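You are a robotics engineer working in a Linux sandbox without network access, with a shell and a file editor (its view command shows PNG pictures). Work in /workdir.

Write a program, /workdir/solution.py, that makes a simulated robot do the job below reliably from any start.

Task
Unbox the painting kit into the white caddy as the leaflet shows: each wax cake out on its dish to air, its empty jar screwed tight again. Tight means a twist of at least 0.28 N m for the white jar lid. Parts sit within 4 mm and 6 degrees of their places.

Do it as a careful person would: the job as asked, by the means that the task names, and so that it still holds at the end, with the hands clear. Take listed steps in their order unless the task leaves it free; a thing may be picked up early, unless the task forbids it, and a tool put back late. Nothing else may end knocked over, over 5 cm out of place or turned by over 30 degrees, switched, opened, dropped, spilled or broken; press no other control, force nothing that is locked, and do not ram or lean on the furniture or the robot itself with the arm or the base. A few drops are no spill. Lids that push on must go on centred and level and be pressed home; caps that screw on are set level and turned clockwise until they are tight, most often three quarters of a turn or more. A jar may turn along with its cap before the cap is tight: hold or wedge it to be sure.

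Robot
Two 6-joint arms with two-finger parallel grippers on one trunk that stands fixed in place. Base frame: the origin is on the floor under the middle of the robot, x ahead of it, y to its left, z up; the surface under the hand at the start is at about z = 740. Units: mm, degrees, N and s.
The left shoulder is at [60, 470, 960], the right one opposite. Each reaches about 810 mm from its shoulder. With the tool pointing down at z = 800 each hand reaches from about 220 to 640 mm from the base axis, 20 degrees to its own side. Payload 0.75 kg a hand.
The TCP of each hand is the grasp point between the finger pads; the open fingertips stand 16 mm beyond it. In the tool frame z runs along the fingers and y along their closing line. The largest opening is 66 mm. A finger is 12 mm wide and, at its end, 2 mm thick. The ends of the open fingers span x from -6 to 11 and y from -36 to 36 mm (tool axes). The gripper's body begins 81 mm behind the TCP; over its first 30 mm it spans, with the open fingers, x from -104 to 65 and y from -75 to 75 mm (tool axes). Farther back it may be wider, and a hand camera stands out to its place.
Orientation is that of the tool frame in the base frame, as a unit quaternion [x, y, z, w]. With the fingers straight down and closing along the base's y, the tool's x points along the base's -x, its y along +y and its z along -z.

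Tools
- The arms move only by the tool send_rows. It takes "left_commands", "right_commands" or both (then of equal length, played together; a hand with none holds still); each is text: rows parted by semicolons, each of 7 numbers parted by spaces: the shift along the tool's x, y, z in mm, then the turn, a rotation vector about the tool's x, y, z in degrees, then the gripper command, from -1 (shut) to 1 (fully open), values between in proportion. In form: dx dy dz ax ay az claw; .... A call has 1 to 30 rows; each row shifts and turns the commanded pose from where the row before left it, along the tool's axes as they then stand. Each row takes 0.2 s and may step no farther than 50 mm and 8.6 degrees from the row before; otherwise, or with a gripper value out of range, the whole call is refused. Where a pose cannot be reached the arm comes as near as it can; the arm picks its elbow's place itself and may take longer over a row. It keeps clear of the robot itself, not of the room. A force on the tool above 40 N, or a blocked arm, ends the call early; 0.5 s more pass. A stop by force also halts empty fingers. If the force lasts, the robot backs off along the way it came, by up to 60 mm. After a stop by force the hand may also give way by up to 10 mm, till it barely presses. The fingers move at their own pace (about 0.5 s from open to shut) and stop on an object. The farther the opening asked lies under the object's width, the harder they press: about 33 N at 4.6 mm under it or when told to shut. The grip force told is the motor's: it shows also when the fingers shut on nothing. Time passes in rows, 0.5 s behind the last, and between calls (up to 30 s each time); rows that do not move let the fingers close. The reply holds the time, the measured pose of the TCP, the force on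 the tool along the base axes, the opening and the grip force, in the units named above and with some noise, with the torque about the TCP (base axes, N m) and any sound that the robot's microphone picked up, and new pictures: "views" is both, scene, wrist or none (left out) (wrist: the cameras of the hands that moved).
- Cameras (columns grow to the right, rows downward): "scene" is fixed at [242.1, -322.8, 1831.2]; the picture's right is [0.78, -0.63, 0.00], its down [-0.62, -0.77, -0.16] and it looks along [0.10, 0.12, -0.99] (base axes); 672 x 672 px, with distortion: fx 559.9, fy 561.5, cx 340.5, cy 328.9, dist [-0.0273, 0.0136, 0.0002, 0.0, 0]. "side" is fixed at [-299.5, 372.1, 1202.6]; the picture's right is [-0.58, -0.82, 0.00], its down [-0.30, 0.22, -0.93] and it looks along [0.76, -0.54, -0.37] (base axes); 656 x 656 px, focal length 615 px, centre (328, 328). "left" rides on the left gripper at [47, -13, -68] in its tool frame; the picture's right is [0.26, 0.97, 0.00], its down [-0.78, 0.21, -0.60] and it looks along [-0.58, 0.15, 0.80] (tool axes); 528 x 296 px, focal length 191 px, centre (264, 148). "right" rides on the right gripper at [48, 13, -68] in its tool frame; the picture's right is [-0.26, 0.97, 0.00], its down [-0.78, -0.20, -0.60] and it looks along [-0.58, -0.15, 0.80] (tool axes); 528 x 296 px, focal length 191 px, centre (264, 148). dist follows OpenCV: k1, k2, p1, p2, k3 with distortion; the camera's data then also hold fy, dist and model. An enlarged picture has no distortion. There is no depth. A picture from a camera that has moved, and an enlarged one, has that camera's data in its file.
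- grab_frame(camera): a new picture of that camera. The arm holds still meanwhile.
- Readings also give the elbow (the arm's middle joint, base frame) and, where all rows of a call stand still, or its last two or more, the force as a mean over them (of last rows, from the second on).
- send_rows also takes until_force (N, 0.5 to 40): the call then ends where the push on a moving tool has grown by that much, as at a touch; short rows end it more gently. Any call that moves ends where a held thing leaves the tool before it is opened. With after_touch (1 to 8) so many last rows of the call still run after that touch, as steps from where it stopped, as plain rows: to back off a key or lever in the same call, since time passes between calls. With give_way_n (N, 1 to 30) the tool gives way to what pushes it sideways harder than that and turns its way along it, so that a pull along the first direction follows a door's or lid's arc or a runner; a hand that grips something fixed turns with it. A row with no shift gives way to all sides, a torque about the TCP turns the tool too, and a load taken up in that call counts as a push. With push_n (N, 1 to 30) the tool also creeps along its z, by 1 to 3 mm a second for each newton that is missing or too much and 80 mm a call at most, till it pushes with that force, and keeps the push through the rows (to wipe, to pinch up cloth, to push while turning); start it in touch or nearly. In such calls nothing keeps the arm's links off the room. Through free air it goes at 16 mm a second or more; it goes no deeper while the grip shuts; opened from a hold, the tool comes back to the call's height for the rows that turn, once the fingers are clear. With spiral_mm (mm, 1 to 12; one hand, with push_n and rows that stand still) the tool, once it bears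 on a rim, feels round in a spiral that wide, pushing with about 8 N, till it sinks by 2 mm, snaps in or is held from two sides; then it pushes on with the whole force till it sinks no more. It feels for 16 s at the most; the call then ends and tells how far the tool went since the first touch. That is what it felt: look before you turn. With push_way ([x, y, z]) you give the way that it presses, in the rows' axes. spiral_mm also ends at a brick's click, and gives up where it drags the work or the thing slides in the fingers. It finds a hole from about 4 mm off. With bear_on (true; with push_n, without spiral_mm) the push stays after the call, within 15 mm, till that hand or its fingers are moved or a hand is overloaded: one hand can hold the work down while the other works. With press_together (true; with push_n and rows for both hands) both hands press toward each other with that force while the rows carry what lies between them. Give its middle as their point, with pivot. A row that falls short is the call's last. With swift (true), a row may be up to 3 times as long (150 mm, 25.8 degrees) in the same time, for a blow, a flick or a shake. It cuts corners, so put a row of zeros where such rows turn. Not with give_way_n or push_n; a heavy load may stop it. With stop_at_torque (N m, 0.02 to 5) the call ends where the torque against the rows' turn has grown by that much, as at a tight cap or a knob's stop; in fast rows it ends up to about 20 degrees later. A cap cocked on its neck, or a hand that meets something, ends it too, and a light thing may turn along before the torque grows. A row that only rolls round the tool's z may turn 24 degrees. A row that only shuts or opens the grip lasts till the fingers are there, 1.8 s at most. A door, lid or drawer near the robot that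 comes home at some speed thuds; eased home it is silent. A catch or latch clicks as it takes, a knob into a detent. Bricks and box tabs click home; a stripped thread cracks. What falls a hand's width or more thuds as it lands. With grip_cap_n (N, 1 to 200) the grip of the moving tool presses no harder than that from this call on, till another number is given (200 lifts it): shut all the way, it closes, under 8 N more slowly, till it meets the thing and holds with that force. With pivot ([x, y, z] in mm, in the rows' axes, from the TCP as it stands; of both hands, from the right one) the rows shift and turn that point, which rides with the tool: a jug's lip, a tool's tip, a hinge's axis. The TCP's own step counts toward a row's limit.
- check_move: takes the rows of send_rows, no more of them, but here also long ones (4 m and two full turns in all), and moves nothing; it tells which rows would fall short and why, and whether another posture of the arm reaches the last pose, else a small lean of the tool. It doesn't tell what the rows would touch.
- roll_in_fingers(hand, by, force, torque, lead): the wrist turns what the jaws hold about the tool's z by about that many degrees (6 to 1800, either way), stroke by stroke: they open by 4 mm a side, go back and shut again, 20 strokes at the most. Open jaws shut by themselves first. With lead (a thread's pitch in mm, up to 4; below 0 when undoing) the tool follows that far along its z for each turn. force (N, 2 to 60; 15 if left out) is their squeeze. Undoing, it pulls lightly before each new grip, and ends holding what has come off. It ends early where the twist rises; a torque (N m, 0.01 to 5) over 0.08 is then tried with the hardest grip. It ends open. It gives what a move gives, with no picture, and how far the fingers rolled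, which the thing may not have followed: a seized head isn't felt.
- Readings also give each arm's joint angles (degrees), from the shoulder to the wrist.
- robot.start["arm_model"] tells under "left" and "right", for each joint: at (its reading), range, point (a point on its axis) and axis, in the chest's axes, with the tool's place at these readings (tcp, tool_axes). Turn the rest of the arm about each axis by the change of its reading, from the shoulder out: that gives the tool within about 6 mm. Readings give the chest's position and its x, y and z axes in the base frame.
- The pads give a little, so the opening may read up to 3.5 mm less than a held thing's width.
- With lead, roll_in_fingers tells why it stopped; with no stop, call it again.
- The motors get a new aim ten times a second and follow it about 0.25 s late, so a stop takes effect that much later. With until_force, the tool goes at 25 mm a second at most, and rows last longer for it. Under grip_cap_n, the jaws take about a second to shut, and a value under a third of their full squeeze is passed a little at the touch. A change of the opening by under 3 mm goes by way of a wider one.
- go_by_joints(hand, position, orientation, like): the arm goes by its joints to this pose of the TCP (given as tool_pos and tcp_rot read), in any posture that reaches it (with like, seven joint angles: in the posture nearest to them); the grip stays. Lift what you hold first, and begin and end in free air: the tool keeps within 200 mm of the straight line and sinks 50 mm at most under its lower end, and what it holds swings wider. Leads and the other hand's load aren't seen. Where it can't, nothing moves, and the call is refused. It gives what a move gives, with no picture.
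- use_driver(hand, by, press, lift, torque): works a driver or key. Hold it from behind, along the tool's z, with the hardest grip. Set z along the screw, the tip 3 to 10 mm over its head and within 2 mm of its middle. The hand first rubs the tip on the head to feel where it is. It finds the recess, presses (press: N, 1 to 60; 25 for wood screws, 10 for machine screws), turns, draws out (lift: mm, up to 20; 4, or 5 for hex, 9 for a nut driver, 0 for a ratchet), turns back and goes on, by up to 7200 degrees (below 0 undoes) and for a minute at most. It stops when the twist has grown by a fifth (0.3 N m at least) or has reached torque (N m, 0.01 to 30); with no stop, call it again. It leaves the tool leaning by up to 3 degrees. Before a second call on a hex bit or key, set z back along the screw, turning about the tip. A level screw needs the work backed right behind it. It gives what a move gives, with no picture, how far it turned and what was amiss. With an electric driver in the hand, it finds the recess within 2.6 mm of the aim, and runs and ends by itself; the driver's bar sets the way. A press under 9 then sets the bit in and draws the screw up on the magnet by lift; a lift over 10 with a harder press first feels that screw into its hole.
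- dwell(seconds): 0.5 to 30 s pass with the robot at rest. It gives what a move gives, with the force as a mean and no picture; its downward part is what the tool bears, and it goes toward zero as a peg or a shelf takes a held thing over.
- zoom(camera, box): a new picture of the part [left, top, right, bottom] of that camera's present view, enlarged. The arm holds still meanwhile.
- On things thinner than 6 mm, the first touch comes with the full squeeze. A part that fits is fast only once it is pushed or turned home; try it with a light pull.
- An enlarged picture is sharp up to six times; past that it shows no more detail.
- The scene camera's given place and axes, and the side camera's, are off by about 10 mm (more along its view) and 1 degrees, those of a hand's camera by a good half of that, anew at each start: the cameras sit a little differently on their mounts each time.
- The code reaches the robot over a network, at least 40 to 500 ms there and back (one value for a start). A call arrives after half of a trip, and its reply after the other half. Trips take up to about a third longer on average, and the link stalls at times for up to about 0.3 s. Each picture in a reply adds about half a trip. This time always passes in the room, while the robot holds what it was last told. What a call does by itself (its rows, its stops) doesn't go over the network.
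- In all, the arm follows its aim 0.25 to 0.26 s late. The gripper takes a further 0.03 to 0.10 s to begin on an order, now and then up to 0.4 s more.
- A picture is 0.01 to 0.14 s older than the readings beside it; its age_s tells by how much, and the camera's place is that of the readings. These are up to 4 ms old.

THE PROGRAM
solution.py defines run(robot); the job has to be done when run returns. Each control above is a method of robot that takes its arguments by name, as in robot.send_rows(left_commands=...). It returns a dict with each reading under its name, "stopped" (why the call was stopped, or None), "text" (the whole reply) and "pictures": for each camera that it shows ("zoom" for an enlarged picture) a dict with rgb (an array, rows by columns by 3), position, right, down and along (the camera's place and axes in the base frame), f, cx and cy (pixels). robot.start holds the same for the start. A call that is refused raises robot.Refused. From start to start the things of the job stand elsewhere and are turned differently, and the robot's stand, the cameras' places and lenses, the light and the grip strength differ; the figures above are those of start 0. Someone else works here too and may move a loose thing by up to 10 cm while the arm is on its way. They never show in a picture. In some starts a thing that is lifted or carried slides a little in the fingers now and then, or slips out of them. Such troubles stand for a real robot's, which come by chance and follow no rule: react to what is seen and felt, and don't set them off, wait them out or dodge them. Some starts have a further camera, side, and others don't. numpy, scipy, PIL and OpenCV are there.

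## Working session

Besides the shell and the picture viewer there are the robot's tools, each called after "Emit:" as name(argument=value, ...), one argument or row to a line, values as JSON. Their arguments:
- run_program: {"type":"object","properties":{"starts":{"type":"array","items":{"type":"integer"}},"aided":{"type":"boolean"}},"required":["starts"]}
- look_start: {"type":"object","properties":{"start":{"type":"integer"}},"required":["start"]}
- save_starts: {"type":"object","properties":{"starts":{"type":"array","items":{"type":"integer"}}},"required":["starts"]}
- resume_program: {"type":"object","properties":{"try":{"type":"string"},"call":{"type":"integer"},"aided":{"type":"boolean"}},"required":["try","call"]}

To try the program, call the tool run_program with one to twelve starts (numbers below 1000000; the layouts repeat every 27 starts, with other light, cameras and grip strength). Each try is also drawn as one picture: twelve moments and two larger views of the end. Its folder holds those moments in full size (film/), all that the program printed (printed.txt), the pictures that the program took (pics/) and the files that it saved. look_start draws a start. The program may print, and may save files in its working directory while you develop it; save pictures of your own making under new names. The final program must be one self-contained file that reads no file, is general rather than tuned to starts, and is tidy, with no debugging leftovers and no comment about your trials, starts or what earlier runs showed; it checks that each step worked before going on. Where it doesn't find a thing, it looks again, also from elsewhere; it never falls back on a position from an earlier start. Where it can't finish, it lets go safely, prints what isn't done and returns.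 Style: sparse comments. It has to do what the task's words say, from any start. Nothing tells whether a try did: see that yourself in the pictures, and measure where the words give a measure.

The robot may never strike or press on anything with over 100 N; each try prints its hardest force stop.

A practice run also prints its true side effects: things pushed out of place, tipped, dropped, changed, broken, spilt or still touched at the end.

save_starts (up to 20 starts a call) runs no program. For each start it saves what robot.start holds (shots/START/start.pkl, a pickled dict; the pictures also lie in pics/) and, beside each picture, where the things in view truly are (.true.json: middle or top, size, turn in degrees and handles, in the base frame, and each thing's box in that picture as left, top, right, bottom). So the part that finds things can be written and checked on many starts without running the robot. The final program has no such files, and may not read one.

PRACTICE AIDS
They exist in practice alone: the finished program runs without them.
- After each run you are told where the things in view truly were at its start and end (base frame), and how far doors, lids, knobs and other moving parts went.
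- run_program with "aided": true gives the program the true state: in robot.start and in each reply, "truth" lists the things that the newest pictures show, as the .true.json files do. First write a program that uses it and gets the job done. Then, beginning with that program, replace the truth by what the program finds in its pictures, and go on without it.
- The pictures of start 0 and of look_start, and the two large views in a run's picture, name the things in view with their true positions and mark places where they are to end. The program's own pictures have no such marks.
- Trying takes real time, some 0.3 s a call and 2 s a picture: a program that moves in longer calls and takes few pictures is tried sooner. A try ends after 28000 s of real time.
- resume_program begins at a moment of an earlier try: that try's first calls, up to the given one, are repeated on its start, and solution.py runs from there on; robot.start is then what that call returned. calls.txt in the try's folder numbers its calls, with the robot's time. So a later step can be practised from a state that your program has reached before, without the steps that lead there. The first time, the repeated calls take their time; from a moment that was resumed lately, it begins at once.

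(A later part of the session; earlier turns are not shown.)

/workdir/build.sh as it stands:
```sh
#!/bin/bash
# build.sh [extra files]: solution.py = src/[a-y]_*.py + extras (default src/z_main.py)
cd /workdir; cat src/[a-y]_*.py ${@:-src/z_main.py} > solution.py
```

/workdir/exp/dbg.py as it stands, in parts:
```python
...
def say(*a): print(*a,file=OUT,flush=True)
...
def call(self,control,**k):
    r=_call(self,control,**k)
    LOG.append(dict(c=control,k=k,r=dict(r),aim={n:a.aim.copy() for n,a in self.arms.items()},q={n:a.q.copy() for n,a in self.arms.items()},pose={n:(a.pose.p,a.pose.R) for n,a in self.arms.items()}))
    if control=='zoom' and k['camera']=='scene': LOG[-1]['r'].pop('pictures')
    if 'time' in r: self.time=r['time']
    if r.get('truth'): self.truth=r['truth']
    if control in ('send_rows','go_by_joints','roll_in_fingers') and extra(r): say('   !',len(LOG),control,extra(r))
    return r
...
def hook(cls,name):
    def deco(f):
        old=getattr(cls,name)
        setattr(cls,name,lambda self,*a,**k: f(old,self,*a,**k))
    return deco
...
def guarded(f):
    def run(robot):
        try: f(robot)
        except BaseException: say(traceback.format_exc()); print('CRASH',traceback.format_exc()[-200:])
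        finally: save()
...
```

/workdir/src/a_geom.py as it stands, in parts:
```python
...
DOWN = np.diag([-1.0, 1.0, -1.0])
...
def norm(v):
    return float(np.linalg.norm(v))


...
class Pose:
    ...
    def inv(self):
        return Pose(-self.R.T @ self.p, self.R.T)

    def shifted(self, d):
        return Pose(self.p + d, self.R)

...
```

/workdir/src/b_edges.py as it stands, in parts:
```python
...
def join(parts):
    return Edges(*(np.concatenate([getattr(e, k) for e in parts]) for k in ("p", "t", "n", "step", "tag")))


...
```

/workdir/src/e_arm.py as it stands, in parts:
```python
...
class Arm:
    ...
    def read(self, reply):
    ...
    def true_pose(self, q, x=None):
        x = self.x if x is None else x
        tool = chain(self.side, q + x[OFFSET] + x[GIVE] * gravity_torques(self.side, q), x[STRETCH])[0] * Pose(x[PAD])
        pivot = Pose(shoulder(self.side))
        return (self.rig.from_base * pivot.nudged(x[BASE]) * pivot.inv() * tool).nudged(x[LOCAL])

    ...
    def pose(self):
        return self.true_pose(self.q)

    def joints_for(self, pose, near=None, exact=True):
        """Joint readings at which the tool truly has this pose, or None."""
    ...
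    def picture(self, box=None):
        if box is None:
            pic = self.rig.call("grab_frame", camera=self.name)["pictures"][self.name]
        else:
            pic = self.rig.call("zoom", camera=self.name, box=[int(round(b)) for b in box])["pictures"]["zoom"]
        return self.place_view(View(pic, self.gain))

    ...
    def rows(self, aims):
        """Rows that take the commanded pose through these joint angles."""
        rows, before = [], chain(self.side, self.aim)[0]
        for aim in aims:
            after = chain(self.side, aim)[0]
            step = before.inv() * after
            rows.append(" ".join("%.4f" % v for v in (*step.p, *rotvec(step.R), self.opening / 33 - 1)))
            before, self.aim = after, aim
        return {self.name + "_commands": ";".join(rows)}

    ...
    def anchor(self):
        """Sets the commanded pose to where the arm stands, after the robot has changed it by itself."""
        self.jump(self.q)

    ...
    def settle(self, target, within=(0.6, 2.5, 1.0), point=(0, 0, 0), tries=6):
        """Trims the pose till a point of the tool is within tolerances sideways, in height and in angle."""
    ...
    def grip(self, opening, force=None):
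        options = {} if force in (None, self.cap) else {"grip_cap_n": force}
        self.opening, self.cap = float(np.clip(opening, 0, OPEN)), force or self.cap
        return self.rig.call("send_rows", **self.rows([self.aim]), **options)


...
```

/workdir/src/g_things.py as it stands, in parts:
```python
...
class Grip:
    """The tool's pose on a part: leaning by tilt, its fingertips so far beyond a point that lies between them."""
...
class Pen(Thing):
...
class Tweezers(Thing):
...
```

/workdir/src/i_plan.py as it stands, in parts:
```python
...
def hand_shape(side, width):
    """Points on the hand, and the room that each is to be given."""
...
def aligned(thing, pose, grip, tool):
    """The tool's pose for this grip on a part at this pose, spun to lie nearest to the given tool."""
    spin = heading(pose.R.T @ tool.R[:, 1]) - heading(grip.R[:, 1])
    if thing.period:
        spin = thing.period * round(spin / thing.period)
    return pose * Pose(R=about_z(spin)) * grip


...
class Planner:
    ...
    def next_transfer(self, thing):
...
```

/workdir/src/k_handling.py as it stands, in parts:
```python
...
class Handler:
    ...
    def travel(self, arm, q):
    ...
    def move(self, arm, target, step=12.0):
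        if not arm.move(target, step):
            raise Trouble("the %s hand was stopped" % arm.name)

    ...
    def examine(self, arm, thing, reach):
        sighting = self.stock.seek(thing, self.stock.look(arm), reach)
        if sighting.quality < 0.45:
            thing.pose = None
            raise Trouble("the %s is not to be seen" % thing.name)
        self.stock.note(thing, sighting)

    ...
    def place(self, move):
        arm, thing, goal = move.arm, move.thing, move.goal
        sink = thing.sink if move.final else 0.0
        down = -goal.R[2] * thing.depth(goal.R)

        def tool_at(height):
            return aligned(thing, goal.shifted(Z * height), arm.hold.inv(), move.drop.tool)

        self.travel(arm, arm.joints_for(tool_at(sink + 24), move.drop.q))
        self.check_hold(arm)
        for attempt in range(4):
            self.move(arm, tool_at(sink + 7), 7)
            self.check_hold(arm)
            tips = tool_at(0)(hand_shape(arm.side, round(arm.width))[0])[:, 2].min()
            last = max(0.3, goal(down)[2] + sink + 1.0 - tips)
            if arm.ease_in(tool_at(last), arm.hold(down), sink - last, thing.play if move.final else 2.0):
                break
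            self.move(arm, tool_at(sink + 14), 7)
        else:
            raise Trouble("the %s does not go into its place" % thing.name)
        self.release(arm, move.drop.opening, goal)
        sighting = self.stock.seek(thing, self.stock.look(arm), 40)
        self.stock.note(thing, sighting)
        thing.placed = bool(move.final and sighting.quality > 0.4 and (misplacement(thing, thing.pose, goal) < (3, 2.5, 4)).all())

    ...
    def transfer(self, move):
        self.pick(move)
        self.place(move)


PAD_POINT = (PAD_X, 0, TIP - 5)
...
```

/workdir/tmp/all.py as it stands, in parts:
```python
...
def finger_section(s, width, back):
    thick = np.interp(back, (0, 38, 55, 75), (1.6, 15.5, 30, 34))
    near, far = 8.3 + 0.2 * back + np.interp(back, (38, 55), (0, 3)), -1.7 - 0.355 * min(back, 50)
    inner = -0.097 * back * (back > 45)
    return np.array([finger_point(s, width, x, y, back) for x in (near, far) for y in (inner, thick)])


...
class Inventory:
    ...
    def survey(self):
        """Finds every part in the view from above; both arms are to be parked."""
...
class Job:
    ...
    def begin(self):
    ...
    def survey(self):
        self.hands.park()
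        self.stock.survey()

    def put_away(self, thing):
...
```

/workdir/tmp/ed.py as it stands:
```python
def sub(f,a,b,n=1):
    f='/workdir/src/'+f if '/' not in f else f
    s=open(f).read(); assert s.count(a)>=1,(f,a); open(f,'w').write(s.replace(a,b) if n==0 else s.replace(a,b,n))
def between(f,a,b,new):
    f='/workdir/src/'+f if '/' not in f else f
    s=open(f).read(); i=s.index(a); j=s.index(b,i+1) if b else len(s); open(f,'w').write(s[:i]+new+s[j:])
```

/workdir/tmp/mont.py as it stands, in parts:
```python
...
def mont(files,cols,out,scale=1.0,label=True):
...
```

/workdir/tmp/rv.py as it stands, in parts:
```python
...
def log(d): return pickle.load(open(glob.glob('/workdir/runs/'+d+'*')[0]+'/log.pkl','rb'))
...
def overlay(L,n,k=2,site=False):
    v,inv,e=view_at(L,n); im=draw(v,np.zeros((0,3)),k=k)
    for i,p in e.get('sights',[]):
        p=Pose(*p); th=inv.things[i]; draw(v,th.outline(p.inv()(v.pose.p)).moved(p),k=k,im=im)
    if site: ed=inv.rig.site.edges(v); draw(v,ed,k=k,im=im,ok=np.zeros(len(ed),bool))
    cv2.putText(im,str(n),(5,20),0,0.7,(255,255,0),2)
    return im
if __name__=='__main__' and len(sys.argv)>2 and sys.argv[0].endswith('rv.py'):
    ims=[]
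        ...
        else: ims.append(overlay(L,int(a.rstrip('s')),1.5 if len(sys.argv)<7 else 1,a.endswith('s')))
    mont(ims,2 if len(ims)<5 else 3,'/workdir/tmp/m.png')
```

Emit:
run_program(
  starts=[27,33,28],
  aided=true,
)

```text
start 27: the program ran to its end; ended at 82 s after 43 calls; force stops 0; side effects: placing pen pink is still touched; picture: runs/016_start27/film.png
truly, at the start (base frame, mm): wax jar middle [391.0, 209.0, 767.0], turned -45.0 degrees; pink wax cake middle [365.0, 175.0, 758.0], turned -90.0 degrees; lilac sorting tray middle [423.0, 80.0, 761.0], turned -116.0 degrees; pink placing pen middle [427.0, -382.0, 778.0], turned 90.0 degrees; pink drill tube middle [551.0, -584.0, 767.0], turned 128.0 degrees; wax jar middle [339.0, 264.0, 754.0], turned -142.0 degrees; blue wax cake middle [365.0, 79.0, 758.0], turned -90.0 degrees; lilac sorting tray middle [521.0, 135.0, 761.0], turned -79.0 degrees; blue placing pen middle [427.0, -492.0, 778.0], turned 90.0 degrees; blue drill tube middle [478.0, -346.0, 780.0], turned 7.0 degrees; guarded tweezers middle [427.0, -437.0, 774.0], turned 90.0 degrees; white jar lid middle [391.0, 209.0, 778.0], turned -45.0 degrees; white jar lid middle [339.0, 264.0, 765.0], turned -142.0 degrees; purple kit carton middle [445.0, 127.0, 759.0], turned -90.0 degrees; unboxing project board middle [445.0, -155.0, 744.0], turned -90.0 degrees; white desk caddy middle [470.0, -155.0, 775.0], turned -90.0 degrees
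truly, at the end (base frame, mm): wax jar middle [391.0, 209.0, 767.0], turned -45.0 degrees; pink wax cake middle [365.0, 175.0, 758.0], turned -90.0 degrees; lilac sorting tray middle [423.0, 80.0, 761.0], turned -116.0 degrees; pink placing pen middle [535.0, -102.0, 844.0], turned -109.0 degrees; pink drill tube middle [551.0, -584.0, 767.0], turned 128.0 degrees; wax jar middle [339.0, 264.0, 754.0], turned -142.0 degrees; blue wax cake middle [365.0, 79.0, 758.0], turned -90.0 degrees; lilac sorting tray middle [521.0, 135.0, 761.0], turned -79.0 degrees; blue placing pen middle [427.0, -493.0, 778.0], turned 90.0 degrees; blue drill tube middle [478.0, -347.0, 780.0], turned 7.0 degrees; guarded tweezers middle [427.0, -437.0, 774.0], turned 90.0 degrees; white jar lid middle [391.0, 209.0, 778.0], turned -45.0 degrees; white jar lid middle [339.0, 264.0, 765.0], turned -142.0 degrees; white desk caddy middle [470.0, -155.0, 775.0], turned -90.0 degrees; unboxing project board middle [445.0, -155.0, 744.0], turned -90.0 degrees; purple kit carton middle [445.0, 127.0, 759.0], turned -90.0 degrees
CRASH t_force'][2]) for e in LOG[n-1:]))
                                                                                                            ~~~~~~^^^^^^^^^^^^^^^^^^^^^^^
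KeyError: 'right_ft_force'

start 33: the program ran to its end; ended at 80 s after 47 calls; force stops 0; side effects: placing pen pink is still touched; picture: runs/016_start33/film.png
truly, at the start (base frame, mm): wax jar middle [359.0, 73.0, 763.0], turned -63.0 degrees; pink wax cake middle [415.0, 275.0, 758.0], turned -90.0 degrees; lilac sorting tray middle [492.0, 177.0, 761.0], turned -97.0 degrees; pink placing pen middle [477.0, -283.0, 778.0], turned 90.0 degrees; pink drill tube middle [388.0, -307.0, 780.0], turned 90.0 degrees; wax jar middle [533.0, 268.0, 767.0], turned 37.0 degrees; blue wax cake middle [415.0, 179.0, 758.0], turned -90.0 degrees; lilac sorting tray middle [585.0, 185.0, 761.0], turned -178.0 degrees; blue placing pen middle [477.0, -393.0, 778.0], turned 90.0 degrees; blue drill tube middle [686.0, -368.0, 767.0], turned 170.0 degrees; guarded tweezers middle [477.0, -337.0, 774.0], turned 90.0 degrees; white jar lid middle [359.0, 73.0, 774.0], turned -63.0 degrees; white jar lid middle [533.0, 268.0, 778.0], turned 37.0 degrees; purple kit carton middle [495.0, 227.0, 759.0], turned -90.0 degrees; unboxing project board middle [495.0, -55.0, 744.0], turned -90.0 degrees; white desk caddy middle [520.0, -55.0, 775.0], turned -90.0 degrees
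truly, at the end (base frame, mm): wax jar middle [359.0, 73.0, 763.0], turned -63.0 degrees; pink wax cake middle [415.0, 275.0, 758.0], turned -90.0 degrees; lilac sorting tray middle [492.0, 177.0, 761.0], turned -97.0 degrees; pink placing pen middle [585.0, -3.0, 817.0], turned -35.0 degrees; pink drill tube middle [388.0, -308.0, 780.0], turned 90.0 degrees; wax jar middle [533.0, 268.0, 767.0], turned 37.0 degrees; blue wax cake middle [415.0, 179.0, 758.0], turned -90.0 degrees; lilac sorting tray middle [585.0, 185.0, 761.0], turned -178.0 degrees; blue placing pen middle [477.0, -393.0, 778.0], turned 90.0 degrees; blue drill tube middle [686.0, -368.0, 767.0], turned 170.0 degrees; guarded tweezers middle [477.0, -337.0, 774.0], turned 90.0 degrees; white jar lid middle [359.0, 73.0, 774.0], turned -63.0 degrees; white jar lid middle [533.0, 268.0, 778.0], turned 37.0 degrees; white desk caddy middle [520.0, -55.0, 775.0], turned -90.0 degrees; unboxing project board middle [495.0, -55.0, 744.0], turned -90.0 degrees; tool caddy leaflet middle [801.0, -83.0, 873.0], turned -90.0 degrees
CRASH t_force'][2]) for e in LOG[n-1:]))
                                                                                                            ~~~~~~^^^^^^^^^^^^^^^^^^^^^^^
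KeyError: 'right_ft_force'

start 28: the program ran to its end; ended at 74 s after 41 calls; force stops 0; side effects: placing pen pink is still touched; picture: runs/016_start28/film.png
truly, at the start (base frame, mm): wax jar middle [288.0, 363.0, 758.0], turned 166.0 degrees; pink wax cake middle [315.0, 275.0, 758.0], turned -90.0 degrees; lilac sorting tray middle [400.0, 227.0, 761.0], turned -90.0 degrees; pink placing pen middle [377.0, -282.0, 778.0], turned 90.0 degrees; pink drill tube middle [261.0, -146.0, 776.0], turned -9.0 degrees; wax jar middle [320.0, 230.0, 767.0], turned 66.0 degrees; blue wax cake middle [315.0, 179.0, 758.0], turned -90.0 degrees; lilac sorting tray middle [480.0, 227.0, 761.0], turned -90.0 degrees; blue placing pen middle [377.0, -392.0, 778.0], turned 90.0 degrees; blue drill tube middle [552.0, -431.0, 776.0], turned -156.0 degrees; guarded tweezers middle [377.0, -337.0, 774.0], turned 90.0 degrees; white jar lid middle [288.0, 366.0, 769.0], turned 166.0 degrees; white jar lid middle [320.0, 230.0, 778.0], turned 66.0 degrees; white desk caddy middle [420.0, -55.0, 775.0], turned -90.0 degrees; purple kit carton middle [395.0, 227.0, 759.0], turned -90.0 degrees; unboxing project board middle [395.0, -55.0, 744.0], turned -90.0 degrees
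truly, at the end (base frame, mm): wax jar middle [288.0, 363.0, 758.0], turned 166.0 degrees; pink wax cake middle [315.0, 275.0, 758.0], turned -90.0 degrees; lilac sorting tray middle [400.0, 227.0, 761.0], turned -90.0 degrees; pink placing pen middle [484.0, -2.0, 847.0], turned -108.0 degrees; pink drill tube middle [261.0, -146.0, 776.0], turned -9.0 degrees; wax jar middle [320.0, 230.0, 767.0], turned 66.0 degrees; blue wax cake middle [315.0, 179.0, 758.0], turned -90.0 degrees; lilac sorting tray middle [480.0, 227.0, 761.0], turned -90.0 degrees; blue placing pen middle [377.0, -393.0, 778.0], turned 90.0 degrees; blue drill tube middle [552.0, -431.0, 776.0], turned -156.0 degrees; guarded tweezers middle [377.0, -337.0, 774.0], turned 90.0 degrees; white jar lid middle [288.0, 366.0, 769.0], turned 166.0 degrees; white jar lid middle [320.0, 230.0, 778.0], turned 66.0 degrees; white desk caddy middle [420.0, -55.0, 775.0], turned -90.0 degrees; unboxing project board middle [395.0, -55.0, 744.0], turned -90.0 degrees; tool caddy leaflet middle [712.0, 63.0, 873.0], turned -99.0 degrees
CRASH t_force'][2]) for e in LOG[n-1:]))
                                                                                                            ~~~~~~^^^^^^^^^^^^^^^^^^^^^^^
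KeyError: 'right_ft_force'
```

```bash
cd /workdir; for d in runs/016_*; do echo $d; grep -v "^  look\|^  settle\|^     \|^  grip" $d/out.txt | cut -c1-700; done
```

```text
runs/016_start27
SURVEY 13 t 6.4 C [ 470. -155.    0.] []
TRANSFER 13 t 6.4 real 61 pink pen right -24 68 [ -43.04 -227.38  777.4 ] -> [ 65.  52. 811.] final 4+3 q [ 22.  18. 131. -52.  22.  68.] [  52.   47.   91. -103.   49.  -44.]
  seek pink pen q 0.82 shown 0.78 tint 0.81 [ -42.55 -227.92  777.56] tilt 90.0 err [ 0.45 -0.92 -0.44] true tilt 90 yaw 90.0 
  seek pink pen q 0.84 shown 0.76 tint 0.91 [ -42.52 -228.01  777.67] tilt 89.9 err [ 0.48 -1.01 -0.33] true tilt 90 yaw 90.0 
  hold q 0.73 shown 0.31 d [ 0.1   0.01 -0.64  0.08  0.56  0.2 ] w 8.6 [ 63.16  52.02 882.09] tilt 0.3 err [-0.84  0.02 -1.91] true tilt 0 yaw -109.0
  hold q 0.73 shown 0.31 d [ 0.26  0.   -0.23  0.03  0.25  0.08] w 8.6 [ 65.24  51.43 867.55] tilt 0.2 err [ 0.24 -0.57 -0.45] true tilt 1 yaw -110.0
Traceback (most recent call last):
  File "solution.py", line 2053, in run
    try: f(robot)
  File "solution.py", line 2067, in run
    if th.half>50: job.hands.transfer(job.stock.planner.next_transfer(th))
  File "solution.py", line 1993, in <lambda>
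    setattr(cls,name,lambda self,*a,**k: f(old,self,*a,**k))
  File "solution.py", line 2041, in _
    old(self,m); say('  =>','placed' if m.thing.placed else 'down',misplacement(m.thing,m.thing.pose,m.goal))
    ~~~^^^^^^^^
  File "solution.py", line 1913, in transfer
    self.place(move)
    ~~~~~~~~~~^^^^^^
  File "solution.py", line 1885, in place
    if arm.ease_in(tool_at(last), arm.hold(down), sink - last, thing.play if move.final else 2.0):
  File "solution.py", line 1993, in <lambda>
    setattr(cls,name,lambda self,*a,**k: f(old,self,*a,**k))
  File "solution.py", line 2060, in _
    r=old(self,target,point,depth,play)
  File "solution.py", line 1993, in <lambda>
    setattr(cls,name,lambda self,*a,**k: f(old,self,*a,**k))
  File "solution.py", line 2045, in _
    say('  ease',r,a,' '.join('(%.1f %.1f %.1f F%.0f)'%(*(Pose(*e['pose'][self.name])(point)-target(point)),e['r'][self.name+'_ft_force'][2]) for e in LOG[n-1:]))
  File "solution.py", line 2045, in <genexpr>
    say('  ease',r,a,' '.join('(%.1f %.1f %.1f F%.0f)'%(*(Pose(*e['pose'][self.name])(point)-target(point)),e['r'][self.name+'_ft_force'][2]) for e in LOG[n-1:]))
KeyError: 'right_ft_force'

real 146.45456981658936
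runs/016_start28
SURVEY 11 t 5.9 C [420. -55.   0.] []
TRANSFER 11 t 5.9 real 56 pink pen right -24 68 [ -43.29 -227.76  777.4 ] -> [ 65.  52. 811.] final 3+2 q [ 43.  19. 130. -48.  30.  82.] [ 63.  54.  75. -88.  56. -57.]
  seek pink pen q 0.82 shown 0.84 tint 0.81 [ -42.47 -228.03  777.54] tilt 90.0 err [ 0.53 -1.03 -0.46] true tilt 90 yaw 90.0 
  seek pink pen q 0.79 shown 0.85 tint 0.83 [ -42.89 -228.19  777.55] tilt 90.0 err [ 0.11 -1.19 -0.45] true tilt 90 yaw 90.0 
  hold q 0.74 shown 0.42 d [-0.12 -0.01 -0.27 -0.01  0.5  -0.03] w 8.7 [ 63.18  52.57 886.07] tilt 0.3 err [ 1.18 -0.43  0.07] true tilt 0 yaw -108.0
  hold q 0.74 shown 0.42 d [ 0.07 -0.01 -0.18  0.03 -0.01  0.07] w 8.7 [ 65.6   52.47 866.99] tilt 0.3 err [ 1.6  -0.53 -0.01] true tilt 1 yaw -109.0
Traceback (most recent call last):
  File "solution.py", line 2053, in run
    try: f(robot)
  File "solution.py", line 2067, in run
    if th.half>50: job.hands.transfer(job.stock.planner.next_transfer(th))
  File "solution.py", line 1993, in <lambda>
    setattr(cls,name,lambda self,*a,**k: f(old,self,*a,**k))
  File "solution.py", line 2041, in _
    old(self,m); say('  =>','placed' if m.thing.placed else 'down',misplacement(m.thing,m.thing.pose,m.goal))
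    ~~~^^^^^^^^
  File "solution.py", line 1913, in transfer
    self.place(move)
    ~~~~~~~~~~^^^^^^
  File "solution.py", line 1885, in place
    if arm.ease_in(tool_at(last), arm.hold(down), sink - last, thing.play if move.final else 2.0):
  File "solution.py", line 1993, in <lambda>
    setattr(cls,name,lambda self,*a,**k: f(old,self,*a,**k))
  File "solution.py", line 2060, in _
    r=old(self,target,point,depth,play)
  File "solution.py", line 1993, in <lambda>
    setattr(cls,name,lambda self,*a,**k: f(old,self,*a,**k))
  File "solution.py", line 2045, in _
    say('  ease',r,a,' '.join('(%.1f %.1f %.1f F%.0f)'%(*(Pose(*e['pose'][self.name])(point)-target(point)),e['r'][self.name+'_ft_force'][2]) for e in LOG[n-1:]))
  File "solution.py", line 2045, in <genexpr>
    say('  ease',r,a,' '.join('(%.1f %.1f %.1f F%.0f)'%(*(Pose(*e['pose'][self.name])(point)-target(point)),e['r'][self.name+'_ft_force'][2]) for e in LOG[n-1:]))
KeyError: 'right_ft_force'

real 136.73918390274048
runs/016_start33
SURVEY 12 t 6.0 C [520. -55.   0.] []
TRANSFER 12 t 6.0 real 56 pink pen right -31 60 [ -43.19 -227.54  777.4 ] -> [ 65.  52. 811.] final 5+2 q [ 36.  28. 116. -59.  29.  84.] [33. 57. 63. 80. 32. 81.]
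  seek pink pen q 0.83 shown 0.83 tint 0.80 [ -42.46 -227.83  777.57] tilt 90.0 err [ 0.54  0.17 -0.43] true tilt 90 yaw 90.0 
  seek pink pen q 0.81 shown 1.00 tint 0.83 [ -42.86 -228.17  777.62] tilt 90.0 err [ 0.14 -0.17 -0.38] true tilt 90 yaw 90.0 
  hold q 0.76 shown 0.40 d [ 0.01 -0.03 -0.86  0.01  0.54  0.01] w 8.7 [ 66.41  53.03 879.55] tilt 0.3 err [0.41 0.03 0.55] true tilt 1 yaw -34.0
  hold q 0.76 shown 0.40 d [ 0.01 -0.01 -0.25  0.04 -0.02  0.07] w 8.7 [ 64.92  51.99 869.65] tilt 0.1 err [-0.08 -0.01  0.65] true tilt 1 yaw -35.0
Traceback (most recent call last):
  File "solution.py", line 2053, in run
    try: f(robot)
  File "solution.py", line 2067, in run
    if th.half>50: job.hands.transfer(job.stock.planner.next_transfer(th))
  File "solution.py", line 1993, in <lambda>
    setattr(cls,name,lambda self,*a,**k: f(old,self,*a,**k))
  File "solution.py", line 2041, in _
    old(self,m); say('  =>','placed' if m.thing.placed else 'down',misplacement(m.thing,m.thing.pose,m.goal))
    ~~~^^^^^^^^
  File "solution.py", line 1913, in transfer
    self.place(move)
    ~~~~~~~~~~^^^^^^
  File "solution.py", line 1885, in place
    if arm.ease_in(tool_at(last), arm.hold(down), sink - last, thing.play if move.final else 2.0):
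  File "solution.py", line 1993, in <lambda>
    setattr(cls,name,lambda self,*a,**k: f(old,self,*a,**k))
  File "solution.py", line 2060, in _
    r=old(self,target,point,depth,play)
  File "solution.py", line 1993, in <lambda>
    setattr(cls,name,lambda self,*a,**k: f(old,self,*a,**k))
  File "solution.py", line 2045, in _
    say('  ease',r,a,' '.join('(%.1f %.1f %.1f F%.0f)'%(*(Pose(*e['pose'][self.name])(point)-target(point)),e['r'][self.name+'_ft_force'][2]) for e in LOG[n-1:]))
  File "solution.py", line 2045, in <genexpr>
    say('  ease',r,a,' '.join('(%.1f %.1f %.1f F%.0f)'%(*(Pose(*e['pose'][self.name])(point)-target(point)),e['r'][self.name+'_ft_force'][2]) for e in LOG[n-1:]))
KeyError: 'right_ft_force'

real 141.4473841190338
```

```bash
cd /workdir; python3 - <<'EOF'
exec(open('/workdir/tmp/ed.py').read())
sub('/workdir/exp/dbg.py',"e['r'][self.name+'_ft_force'][2]) for e","e['r'].get(self.name+'_ft_force',[0,0,0])[2]) for e")
sub('/workdir/exp/dbg.py',"say(traceback.format_exc()); print('CRASH',traceback.format_exc()[-200:])","say('CRASH',traceback.format_exc()[-600:]); print('CRASH')")
exec(open('/workdir/tmp/rv.py').read().split("if __name__")[0])
ims=[]
for d in ('016_start27','016_start28','016_start33'):
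    L=log(d); n=max(i for i,e in enumerate(L) if 'cam' in e); H=Pose(*L[n]['hold']); ims.append(overlay(L,n+1,1.5))
    print(d,' '.join('(%.1f %.1f %.1f F%.0f)'%(*((Pose(*e['pose']['right'])*H)((0,0,-60))-(65,52,801)),e['r'].get('right_ft_force',[0,0,0])[2]) for e in L[n:]))
mont(ims,2,'tmp/m.png')
EOF
```

```text
016_start27 (-1.3 -0.1 4.6 F0) (0.3 -0.4 3.2 F2) (0.4 -0.0 2.3 F1) (0.3 0.2 1.2 F1) (0.6 0.8 1.3 F2) (-0.2 0.6 -0.8 F1) (-0.3 0.5 -1.3 F1) (0.2 -1.0 -2.0 F1) (-0.9 -1.8 -4.0 F2) (-1.6 -2.1 -10.2 F2) (-1.1 0.3 -17.0 F1)
016_start28 (0.2 0.9 5.7 F0) (0.5 -0.1 2.2 F2) (-0.8 -0.3 -1.4 F2) (-0.6 -0.6 -2.8 F1) (0.6 -0.5 -7.4 F2) (1.1 1.8 -10.1 F1) (0.1 0.6 -13.5 F2) (0.1 0.4 -14.1 F1)
016_start33 (0.3 0.4 8.6 F0) (0.2 0.2 6.6 F2) (-0.8 -0.4 1.3 F2) (-1.3 -0.7 -0.3 F3) (-1.4 -0.5 -3.4 F1) (-0.9 -0.2 -9.2 F2) (-0.4 1.6 -12.5 F2) (-0.4 0.4 -15.1 F3) (-0.1 0.0 -16.9 F4) (-0.2 -0.7 -23.1 F3) (-0.1 -0.6 -29.3 F2) (0.8 -0.2 -33.6 F2) (0.7 0.3 -37.3 F2) (0.1 -0.4 -42.9 F3)
```

View /workdir/tmp/m.png

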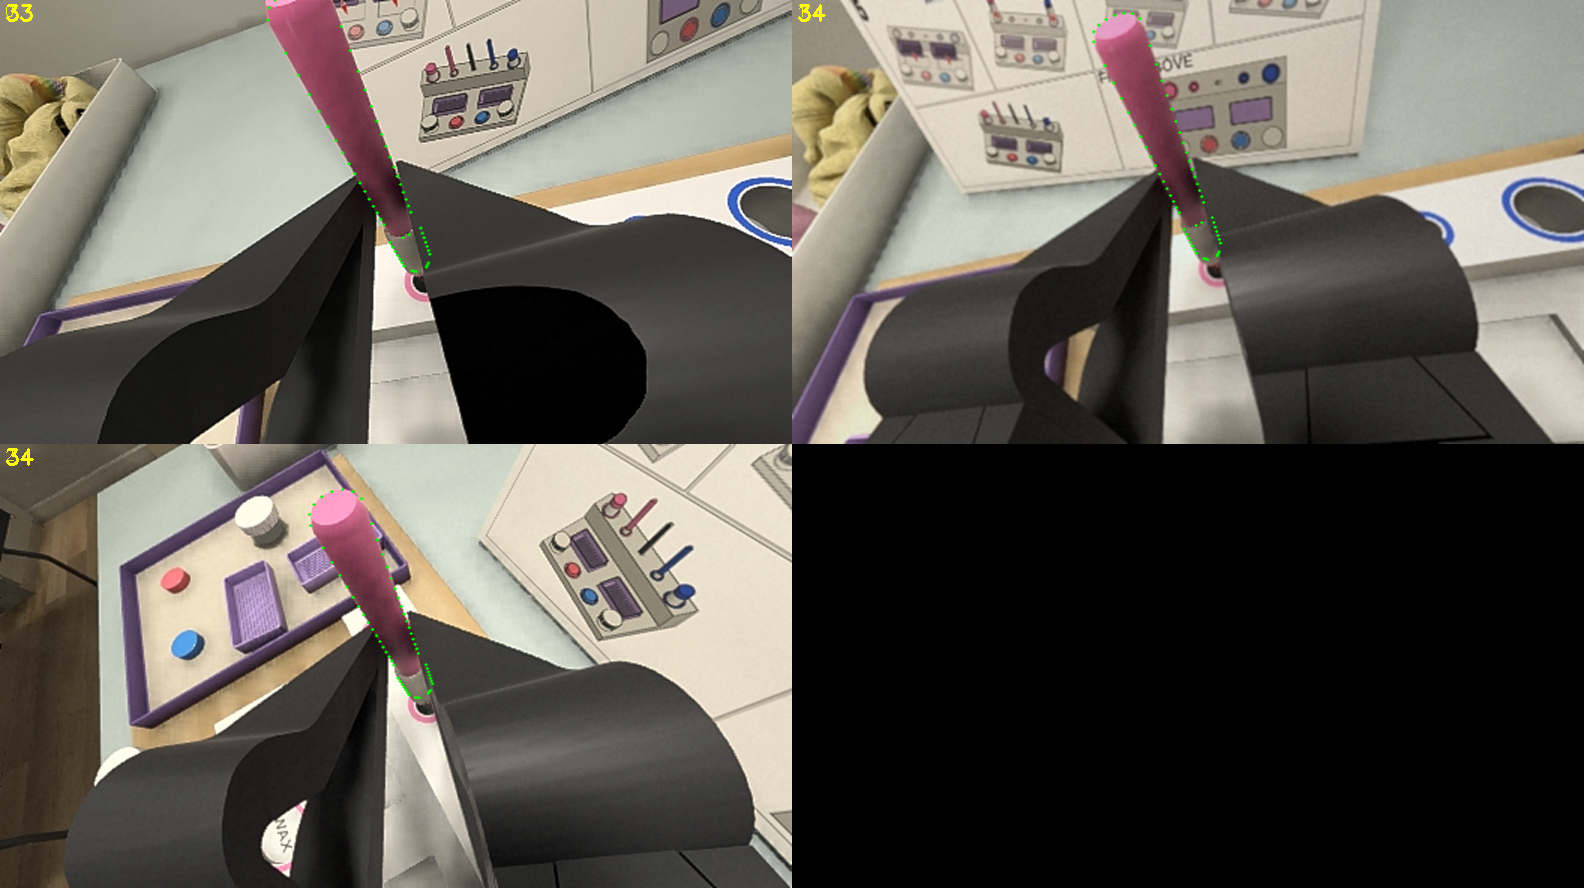

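```bash
cd /workdir; python3 - <<'EOF'
exec(open('/workdir/tmp/ed.py').read())
sub('k_handling.py','tips = tool_at(0)(hand_shape(arm.side, round(arm.width))[0])[:, 2].min()','tips = min(tool_at(0)(finger_section(s, arm.width, 0))[:, 2].min() for s in (1, -1))')
EOF
cat > exp/e10.py <<'EOF'
def lids(job,jar):
    rig=job.rig; rig.call('grab_frame',camera='scene'); t=list(rig.truth); rig.call('grab_frame',camera=job.hands.active.name); t=rig.truth
    return [(np.array(t['centre'])-G['C'],t['yaw'],t['tilt'],t['name'][-3:]) for t in t if 'jar' in t['name'] and norm(np.array(t['centre'])-G['C']-jar.pose.p)<30]
def jar_test(job):
    rig=job.rig; P=job.stock.planner; H=job.hands
    jar=min(job.stock.things[2:4],key=lambda j:P.next_transfer(j).total); job.put_away(jar); arm=H.active
    say([t for t in rig.truth if 'jar' in t['name']])
    q=arm.joints_for(Pose(jar.pose.p+Z*40,DOWN)); q[5]=-140*(1 if arm.side<0 else -1)
    tool=arm.true_pose(q); g=Grip(Z*9.5,0,9,43); tool=aligned(jar,jar.pose,g.pose,tool)
    arm.opening=56; H.travel(arm,arm.joints_for(tool.shifted(Z*30),q)); H.examine(arm,jar,10); tool=aligned(jar,jar.pose,g.pose,tool)
    H.move(arm,tool,5); arm.settle(tool,(0.8,1,1),PAD_POINT,5); arm.grip(0,200); say(lids(job,jar))
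    piv=arm.pose.inv()(jar.pose.p+Z*9.5); say('pivot',piv,'q',arm.q)
    def turn(deg,n,**k):
        r=rig.call('send_rows',**{arm.name+'_commands':';'.join(['0 0 0 0 0 %f -1'%deg]*n)},pivot=piv.tolist(),**k)
        say('turn',deg*n,k,'q5',arm.q[5].round(1),'F',arm.force,'T',arm.torque,'dp',arm.pose(piv)-jar.pose.p-Z*9.5,lids(job,jar))
    turn(4,8); turn(4,8,stop_at_torque=0.4)
    for n in (10,20,30):
        turn(0,4,push_n=n); turn(4,10,push_n=n,stop_at_torque=0.45)
    turn(-4,8,push_n=30); turn(-4,8,push_n=30); turn(4,20,push_n=30,stop_at_torque=0.45)
    arm.anchor(); arm.grip(56); H.move(arm,arm.pose.shifted(Z*40)); say(lids(job,jar))
Pen.sink=Tweezers.sink=50
@hook(Arm,'ease_in')
def _(old,self,target,point,depth,play):
    r=old(self,target,point,depth,play)
    return r or self.load.half>50 and (self.pose(point)-target(point))[2]<depth-15
@guarded
def run(robot):
    job=Job(robot); job.begin()
    if G['C'][0]<500: return jar_test(job)
    for th in job.stock.things[8:]+job.stock.things[6:8]:
        if th.half>50: job.hands.transfer(job.stock.planner.next_transfer(th))
        else: job.put_away(th)
    job.survey()
EOF
./build.sh exp/dbg.py exp/e10.py
```

```text
(no output)
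```

Emit:
run_program(
  starts=[28,33],
  aided=true,
)

```text
start 28: the program ran to its end; ended at 122 s after 87 calls; force stops 1, the hardest at 42 N; side effects: none; picture: runs/017_start28/film.png
truly, at the start (base frame, mm): wax jar middle [288.0, 363.0, 758.0], turned 166.0 degrees; pink wax cake middle [315.0, 275.0, 758.0], turned -90.0 degrees; lilac sorting tray middle [400.0, 227.0, 761.0], turned -90.0 degrees; pink placing pen middle [377.0, -282.0, 778.0], turned 90.0 degrees; pink drill tube middle [261.0, -146.0, 776.0], turned -9.0 degrees; wax jar middle [320.0, 230.0, 767.0], turned 66.0 degrees; blue wax cake middle [315.0, 179.0, 758.0], turned -90.0 degrees; lilac sorting tray middle [480.0, 227.0, 761.0], turned -90.0 degrees; blue placing pen middle [377.0, -392.0, 778.0], turned 90.0 degrees; blue drill tube middle [552.0, -431.0, 776.0], turned -156.0 degrees; guarded tweezers middle [377.0, -337.0, 774.0], turned 90.0 degrees; white jar lid middle [288.0, 366.0, 769.0], turned 166.0 degrees; white jar lid middle [320.0, 230.0, 778.0], turned 66.0 degrees; white desk caddy middle [420.0, -55.0, 775.0], turned -90.0 degrees; purple kit carton middle [395.0, 227.0, 759.0], turned -90.0 degrees; unboxing project board middle [395.0, -55.0, 744.0], turned -90.0 degrees
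truly, at the end (base frame, mm): wax jar middle [289.0, 365.0, 754.0], turned 167.0 degrees; pink wax cake middle [324.0, 263.0, 758.0], turned -90.0 degrees; lilac sorting tray middle [409.0, 215.0, 761.0], turned -90.0 degrees; pink placing pen middle [385.0, -294.0, 778.0], turned 90.0 degrees; pink drill tube middle [269.0, -158.0, 776.0], turned -9.0 degrees; wax jar middle [370.0, 37.0, 771.0], turned -102.0 degrees; blue wax cake middle [324.0, 167.0, 758.0], turned -90.0 degrees; lilac sorting tray middle [489.0, 215.0, 761.0], turned -90.0 degrees; blue placing pen middle [385.0, -404.0, 778.0], turned 90.0 degrees; blue drill tube middle [560.0, -443.0, 776.0], turned -156.0 degrees; guarded tweezers middle [385.0, -349.0, 774.0], turned 90.0 degrees; white jar lid middle [289.0, 365.0, 765.0], turned 167.0 degrees; white jar lid middle [370.0, 37.0, 782.0], turned -102.0 degrees; unboxing project board middle [404.0, -67.0, 744.0], turned -90.0 degrees; white desk caddy middle [431.0, -69.0, 775.0], turned -90.0 degrees; purple kit carton middle [404.0, 215.0, 759.0], turned -90.0 degrees

start 33: the program ran to its end; ended at 322 s after 224 calls; force stops 0; side effects: drill tube pink is still touched; picture: runs/017_start33/film.png
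truly, at the start (base frame, mm): wax jar middle [359.0, 73.0, 763.0], turned -63.0 degrees; pink wax cake middle [415.0, 275.0, 758.0], turned -90.0 degrees; lilac sorting tray middle [492.0, 177.0, 761.0], turned -97.0 degrees; pink placing pen middle [477.0, -283.0, 778.0], turned 90.0 degrees; pink drill tube middle [388.0, -307.0, 780.0], turned 90.0 degrees; wax jar middle [533.0, 268.0, 767.0], turned 37.0 degrees; blue wax cake middle [415.0, 179.0, 758.0], turned -90.0 degrees; lilac sorting tray middle [585.0, 185.0, 761.0], turned -178.0 degrees; blue placing pen middle [477.0, -393.0, 778.0], turned 90.0 degrees; blue drill tube middle [686.0, -368.0, 767.0], turned 170.0 degrees; guarded tweezers middle [477.0, -337.0, 774.0], turned 90.0 degrees; white jar lid middle [359.0, 73.0, 774.0], turned -63.0 degrees; white jar lid middle [533.0, 268.0, 778.0], turned 37.0 degrees; purple kit carton middle [495.0, 227.0, 759.0], turned -90.0 degrees; unboxing project board middle [495.0, -55.0, 744.0], turned -90.0 degrees; white desk caddy middle [520.0, -55.0, 775.0], turned -90.0 degrees
truly, at the end (base frame, mm): wax jar middle [359.0, 73.0, 763.0], turned -63.0 degrees; pink wax cake middle [415.0, 275.0, 758.0], turned -90.0 degrees; lilac sorting tray middle [492.0, 177.0, 761.0], turned -97.0 degrees; pink placing pen middle [585.0, -3.0, 817.0], turned -46.0 degrees; pink drill tube middle [589.0, 50.0, 842.0], turned 43.0 degrees; wax jar middle [533.0, 268.0, 767.0], turned 37.0 degrees; blue wax cake middle [415.0, 179.0, 758.0], turned -90.0 degrees; lilac sorting tray middle [585.0, 185.0, 761.0], turned -179.0 degrees; blue placing pen middle [586.0, -107.0, 817.0], turned -19.0 degrees; blue drill tube middle [686.0, -368.0, 767.0], turned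 170.0 degrees; guarded tweezers middle [586.0, -54.0, 817.0], turned -90.0 degrees; white jar lid middle [359.0, 73.0, 774.0], turned -63.0 degrees; white jar lid middle [533.0, 268.0, 778.0], turned 37.0 degrees; white desk caddy middle [520.0, -55.0, 775.0], turned -90.0 degrees; unboxing project board middle [495.0, -55.0, 744.0], turned -90.0 degrees; purple kit carton middle [495.0, 227.0, 759.0], turned -90.0 degrees
CRASH
```

```bash
cd /workdir; for d in runs/017_*; do echo $d; grep -v "^  look\|^  settle\|^     \|^  grip\|^  seek\|^  hold" $d/out.txt | sed 's/array//g; s/  */ /g' | cut -c1-700; done; tail -13 runs/017_start33/out.txt
```

```text
runs/017_start28
SURVEY 11 t 5.9 C [420. -55. 0.] []
TRANSFER 11 t 5.9 real 47 jar left 12 12 [-99.75 284.93 768.49] -> [-61. 105. 772.5] final 0+0 q [ 51. 21. 121. -20. 37. -87.] [ 60. 42. 80. -13. 53. -113.]
 ease True (7.7, 0.4) (-0.0 0.1 13.9 F0) (-1.1 0.9 10.4 F2) (-0.5 1.7 9.2 F2) (1.0 -0.7 9.6 F0) (0.3 -0.4 8.4 F1) (0.4 -0.6 7.7 F1) (-0.6 0.8 5.9 F1) (-0.4 0.6 3.7 F1) (-0.1 -0.7 2.0 F2)
 => placed [0.76 0.24 0.09]
[{'name': 'wax jar', 'centre': [288.0, 363.0, 758.0], 'size': [38.0, 38.0, 28.0], 'yaw': 166.0, 'tilt': 16, 'foot_top_z': [738.0, 778.0]}, {'name': 'wax jar', 'centre': [359.0, 49.0, 771.0], 'size': [38.0, 38.0, 28.0], 'yaw': 40.0, 'tilt': 0, 'foot_top_z': [757.0, 785.0]}, {'name': 'white jar lid', 'centre': [288.0, 366.0, 769.0], 'size': [43.0, 43.0, 12.0], 'yaw': 166.0, 'tilt': 16, 'foot_top_z': [756.0, 782.0]}, {'name': 'white jar lid', 'centre': [359.0, 49.0, 782.0], 'size': [43.0, 43.0, 12.0], 'yaw': 40.0, 'tilt': 0, 'foot_top_z': [776.0, 788.0]}]
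[(([-61., 104., 772.]), 40.0, 0, 'jar'), (([-61., 104., 783.]), 40.0, 0, 'lid')]
pivot [3.15 0.43 6.24] q [ 55.69 44.65 74.04 -3.68 61.42 139.91]
turn 32 {} q5 108.1 F [ 3. -4.6 0.5] T [0.12 0.03 0.02] dp [0.07 0.05 1.78] [(([-61., 104., 773.]), 8.0, 0, 'jar'), (([-61., 104., 784.]), 8.0, 0, 'lid')]
turn 32 {'stop_at_torque': 0.4} q5 76.4 F [-1.1 2.4 -1.6] T [-0.09 -0.08 -0.03] dp [-0.67 0.97 3.17] [(([-62., 105., 775.]), -24.0, 0, 'jar'), (([-62., 105., 786.]), -24.0, 0, 'lid')]
turn 0 {'push_n': 10} q5 76.3 F [-4.3 5.7 5.1] T [ 0.29 0.21 -0.03] dp [ 1.06 -0.5 -0.54] [(([-60., 104., 771.]), -24.0, 0, 'jar'), (([-60., 104., 782.]), -24.0, 1, 'lid')]
turn 40 {'push_n': 10, 'stop_at_torque': 0.45} q5 37.3 F [-6.5 9.1 12.3] T [0.2 0.16 0.16] dp [ 2.44 -0.58 -0.64] [(([-59., 104., 771.]), -63.0, 0, 'jar'), (([-59., 104., 782.]), -63.0, 0, 'lid')]
turn 0 {'push_n': 20} q5 36.4 F [-10.6 14.6 22. ] T [0.33 0.22 0.06] dp [ 2.88 -1.32 -0.87] [(([-59., 103., 771.]), -64.0, 1, 'jar'), (([-59., 103., 782.]), -64.0, 1, 'lid')]
turn 40 {'push_n': 20, 'stop_at_torque': 0.45} q5 -2.5 F [-9.2 12.3 18.9] T [0.06 0.06 0.19] dp [ 4.03 -2.8 -1.13] [(([-58., 102., 771.]), -103.0, 1, 'jar'), (([-58., 101., 782.]), -103.0, 1, 'lid')]
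turn 0 {'push_n': 30} q5 -3.5 F [-10.6 15.5 29. ] T [0.28 0.27 0.06] dp [ 5.41 -5.24 -1.88] [(([-57., 100., 771.]), -104.0, 1, 'jar'), (([-57., 100., 782.]), -104.0, 1, 'lid')]
 ! 71 send_rows ['stopped in row 7 (left hand): the torque grew by the amount asked; the commanded pose is now the measured one']
turn 40 {'push_n': 30, 'stop_at_torque': 0.45} q5 -22.4 F [-1.5 1.6 3.1] T [-0.07 -0.04 0. ] dp [ 7.18 -8.01 -6.53] [(([-55., 99., 771.]), -118.0, 2, 'jar'), (([-55., 99., 782.]), -118.0, 2, 'lid')]
turn -32 {'push_n': 30} q5 6.5 F [-8.6 12.9 27.8] T [ 0.42 -0.04 -0.32] dp [ 13.56 -15.99 -6.91] [(([-50., 90., 771.]), -89.0, 0, 'jar'), (([-50., 90., 782.]), -89.0, 0, 'lid')]
turn -32 {'push_n': 30} q5 37.7 F [-4. 9.4 29.1] T [ 0.68 0.11 -0.48] dp [ 20.14 -16.43 -5.68] [(([-49., 90., 773.]), -69.0, 9, 'jar'), (([-47., 90., 784.]), -69.0, 9, 'lid')]
 ! 80 send_rows ['stops so far: 1, the hardest at 42 N', 'stopped in row 11 (left hand): the force on the tool passed its limit at 42 N (the readings are from after the stop); the commanded pose is now the measured one']
turn 80 {'push_n': 30, 'stop_at_torque': 0.45} q5 4.6 F [-1.1 0.5 4.2] T [ 0.04 -0.04 -0.02] dp [ 17.94 -19.3 -6.49] [(([-49., 91., 773.]), -101.0, 6, 'jar'), (([-48., 90., 784.]), -101.0, 6, 'lid')]
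 ! 83 go_by_joints ['stops so far: 1, the hardest at 42 N']
 ! 84 send_rows ['stops so far: 1, the hardest at 42 N']
 ! 85 send_rows ['stops so far: 1, the hardest at 42 N']
[(([-50., 92., 771.]), -102.0, 0, 'jar'), (([-50., 92., 782.]), -102.0, 0, 'lid')]
real 243.4236662387848
runs/017_start33
SURVEY 12 t 6.1 C [520. -55. 0.] []
TRANSFER 12 t 6.1 real 47 pink pen right -31 60 [ -43.2 -227.54 777.4 ] -> [ 65. 52. 811.] final 5+2 q [ 36. 28. 116. -59. 29. 84.] [33. 57. 63. 80. 32. 81.]
 ease False (49.7, 0.5) (0.1 -0.8 59.9 F0) (1.2 -0.5 57.8 F2) (-1.4 -1.4 50.7 F2) (-1.2 -1.0 50.4 F3) (-1.0 -0.9 48.3 F2) (-0.4 -1.1 47.1 F2) (-0.4 -0.1 42.1 F2) (-0.1 0.9 39.9 F3) (0.7 1.0 38.7 F3) (0.2 0.7 35.6 F1) (0.7 0.1 34.6 F3) (0.9 0.2 34.5 F5) (0.9 0.4 34.4 F6) (0.9 0.5 34.3 F6) (0.8 0.4 34.3 F7) (0.8 0.3 34.3 F6) (0.4 -0.1 34.1 F6) (0.2 -0.2 34.1 F6)
 => placed [0.52 0. 0.06]
TRANSFER 54 t 89.0 real 145 blue pen right -24 68 [ -43.22 -337.61 777.39] -> [ 65. -52. 811.] final 4+2 q [ 19. 22. 123. -47. 22. 59.] [18. 60. 62. 78. 62. 66.]
 ease False (49.7, 0.5) (-3.4 -1.3 53.7 F0) (-2.4 -1.0 51.8 F2) (-0.6 -0.3 49.8 F2) (1.0 -0.2 47.2 F3) (1.3 0.2 43.3 F1) (0.1 0.2 39.7 F2) (-1.2 -0.1 34.0 F2) (-0.6 0.5 27.7 F3) (-0.3 0.3 22.4 F2) (-0.4 0.3 17.2 F3) (-0.5 0.4 11.8 F3) (0.0 0.1 7.0 F2) (0.1 0.6 6.2 F7) (0.5 0.9 6.1 F8) (0.7 1.1 6.0 F6) (0.9 1.3 6.0 F7) (1.0 1.6 6.0 F7) (0.7 1.5 6.1 F8) (0.5 1.3 6.1 F6) (0.2 0.6 6.1 F6)
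 => placed [0.31 0.01 0.09]
TRANSFER 91 t 136.1 real 211 tweezers right -22 68 [ -42.99 -282.15 773.5 ] -> [ 65. 0. 811.] final 5+4 q [ 23. 24. 120. -30. 16. 49.] [ 52. 58. 69. -94. 46. -59.]
 ease False (49.7, 0.5) (-1.4 0.4 55.9 F0) (-2.2 -1.2 49.2 F3) (-0.9 -0.2 47.2 F2) (-0.7 -0.3 44.4 F2) (1.2 -0.4 40.2 F1) (1.6 -0.3 38.4 F2) (-0.8 -0.2 33.5 F2) (-0.7 -2.1 28.0 F3) (-0.7 -1.3 20.5 F2) (-0.6 -0.6 14.3 F3) (-0.3 -0.2 9.5 F2) (-0.2 -0.2 6.7 F8) (0.5 0.8 7.0 F13) (0.7 0.8 7.3 F12) (0.6 0.8 7.6 F10) (0.4 0.4 7.9 F10) (0.3 0.4 7.7 F9) (0.3 -0.6 7.3 F7) (-0.2 -0.4 6.8 F5) (-0.2 -0.4 6.6 F7)
 => placed [2. 0.1 0.19]
TRANSFER 125 t 182.6 real 290 pink tube right 12 12 [-131.99 -251.74 780. ] -> [-137. -30. 776.] 0+0 q [ 20. 19. 118. 16. 42. 80.] [ 55. 36. 89. -15. 48. -115.]
 ease True (-0.3, 2.0) (-2.0 -1.3 4.1 F0) (-0.8 -0.7 1.4 F1) (-1.8 -1.3 -1.0 F2)
 => down [2.39 0.06 0.13]
TRANSFER 144 t 223.0 real 345 pink tube left 36 36 [-139.03 -31.27 775.94] -> [ 65. 105. 803.] final 0+1 q [ 56. 49. 71. 29. 30. 133.] [ 43. 52. 58. -22. 38. -143.]
 ease False (24.7, 0.45) (-0.9 -2.4 30.9 F0) (1.2 -0.9 31.0 F-2) (1.4 -0.4 31.3 F-3) (0.2 -0.6 31.0 F-3) (0.3 -0.6 31.1 F-2) (-0.1 -0.2 30.8 F-2) (-1.0 1.3 30.2 F-2) (-0.1 0.6 30.7 F-2) (-0.0 0.5 31.3 F-3)
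 ease False (24.7, 0.45) (0.6 0.1 34.2 F0) (0.7 -0.3 32.1 F1) (1.0 -0.6 30.3 F2) (0.9 -0.5 28.5 F1) (-0.1 0.1 26.8 F1) (-0.3 0.3 25.4 F2) (-0.2 -0.0 25.1 F1) (-0.1 0.1 24.7 F3) (-0.1 0.1 24.7 F4) (0.1 -0.0 24.8 F4) (0.5 -0.1 24.8 F5) (0.7 -0.2 24.9 F4) (0.8 -0.3 24.9 F4)
 ease False (24.7, 0.45) (1.1 -1.3 33.2 F0) (0.9 -1.4 31.6 F2) (-0.0 -0.5 28.9 F2) (-0.4 1.8 25.7 F1) (-0.9 0.3 25.3 F1) (-0.5 -0.7 25.3 F1) (0.4 -0.7 25.1 F0) (1.0 -0.5 24.9 F4) (0.6 -0.2 24.7 F4) (0.6 -0.2 24.7 F5) (1.1 -0.2 24.7 F5) (1.2 -0.3 24.7 F5) (1.2 -0.4 24.6 F7) (0.4 -0.1 24.2 F6)
 ease False (24.7, 0.45) (2.3 -0.6 32.0 F0) (0.3 -1.7 29.9 F1) (-1.4 0.7 25.9 F1) (-1.0 -0.2 25.9 F1) (0.2 0.0 26.5 F1) (-0.1 -0.5 25.2 F1) (-0.4 -1.1 24.9 F2) (1.1 -1.4 26.0 F2) (1.2 -1.5 24.6 F3) (1.2 -1.5 24.7 F4) (0.5 -0.8 24.5 F6) (-0.4 -0.1 24.2 F4) (-0.5 0.1 24.3 F2) (-0.6 0.3 24.4 F1)
TROUBLE 224 Trouble the pink tube does not go into its place
CRASH Trouble("the %s does not go into its place" % thing.name)
<run_path>.Trouble: the pink tube does not go into its place

During handling of the above exception, another exception occurred:

Traceback (most recent call last):
 File "solution.py", line 2053, in run
 try: f(robot)
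 File "solution.py", line 2088, in run
 else: job.put_away(th)
 File "solution.py", line 1966, in put_away
 self.hands.back_off()
 ~~~~~~~~~~~~~~~~~~~^^
 File "solution.py", line 1907, in back_off
 raise SystemExit("still holding")
SystemExit: still holding

real 485.54487919807434
    try: f(robot)
         ~^^^^^^^
  File "solution.py", line 2088, in run
    else: job.put_away(th)
          ~~~~~~~~~~~~^^^^
  File "solution.py", line 1966, in put_away
    self.hands.back_off()
    ~~~~~~~~~~~~~~~~~~~^^
  File "solution.py", line 1907, in back_off
    raise SystemExit("still holding")
SystemExit: still holding

real 485.54487919807434
```

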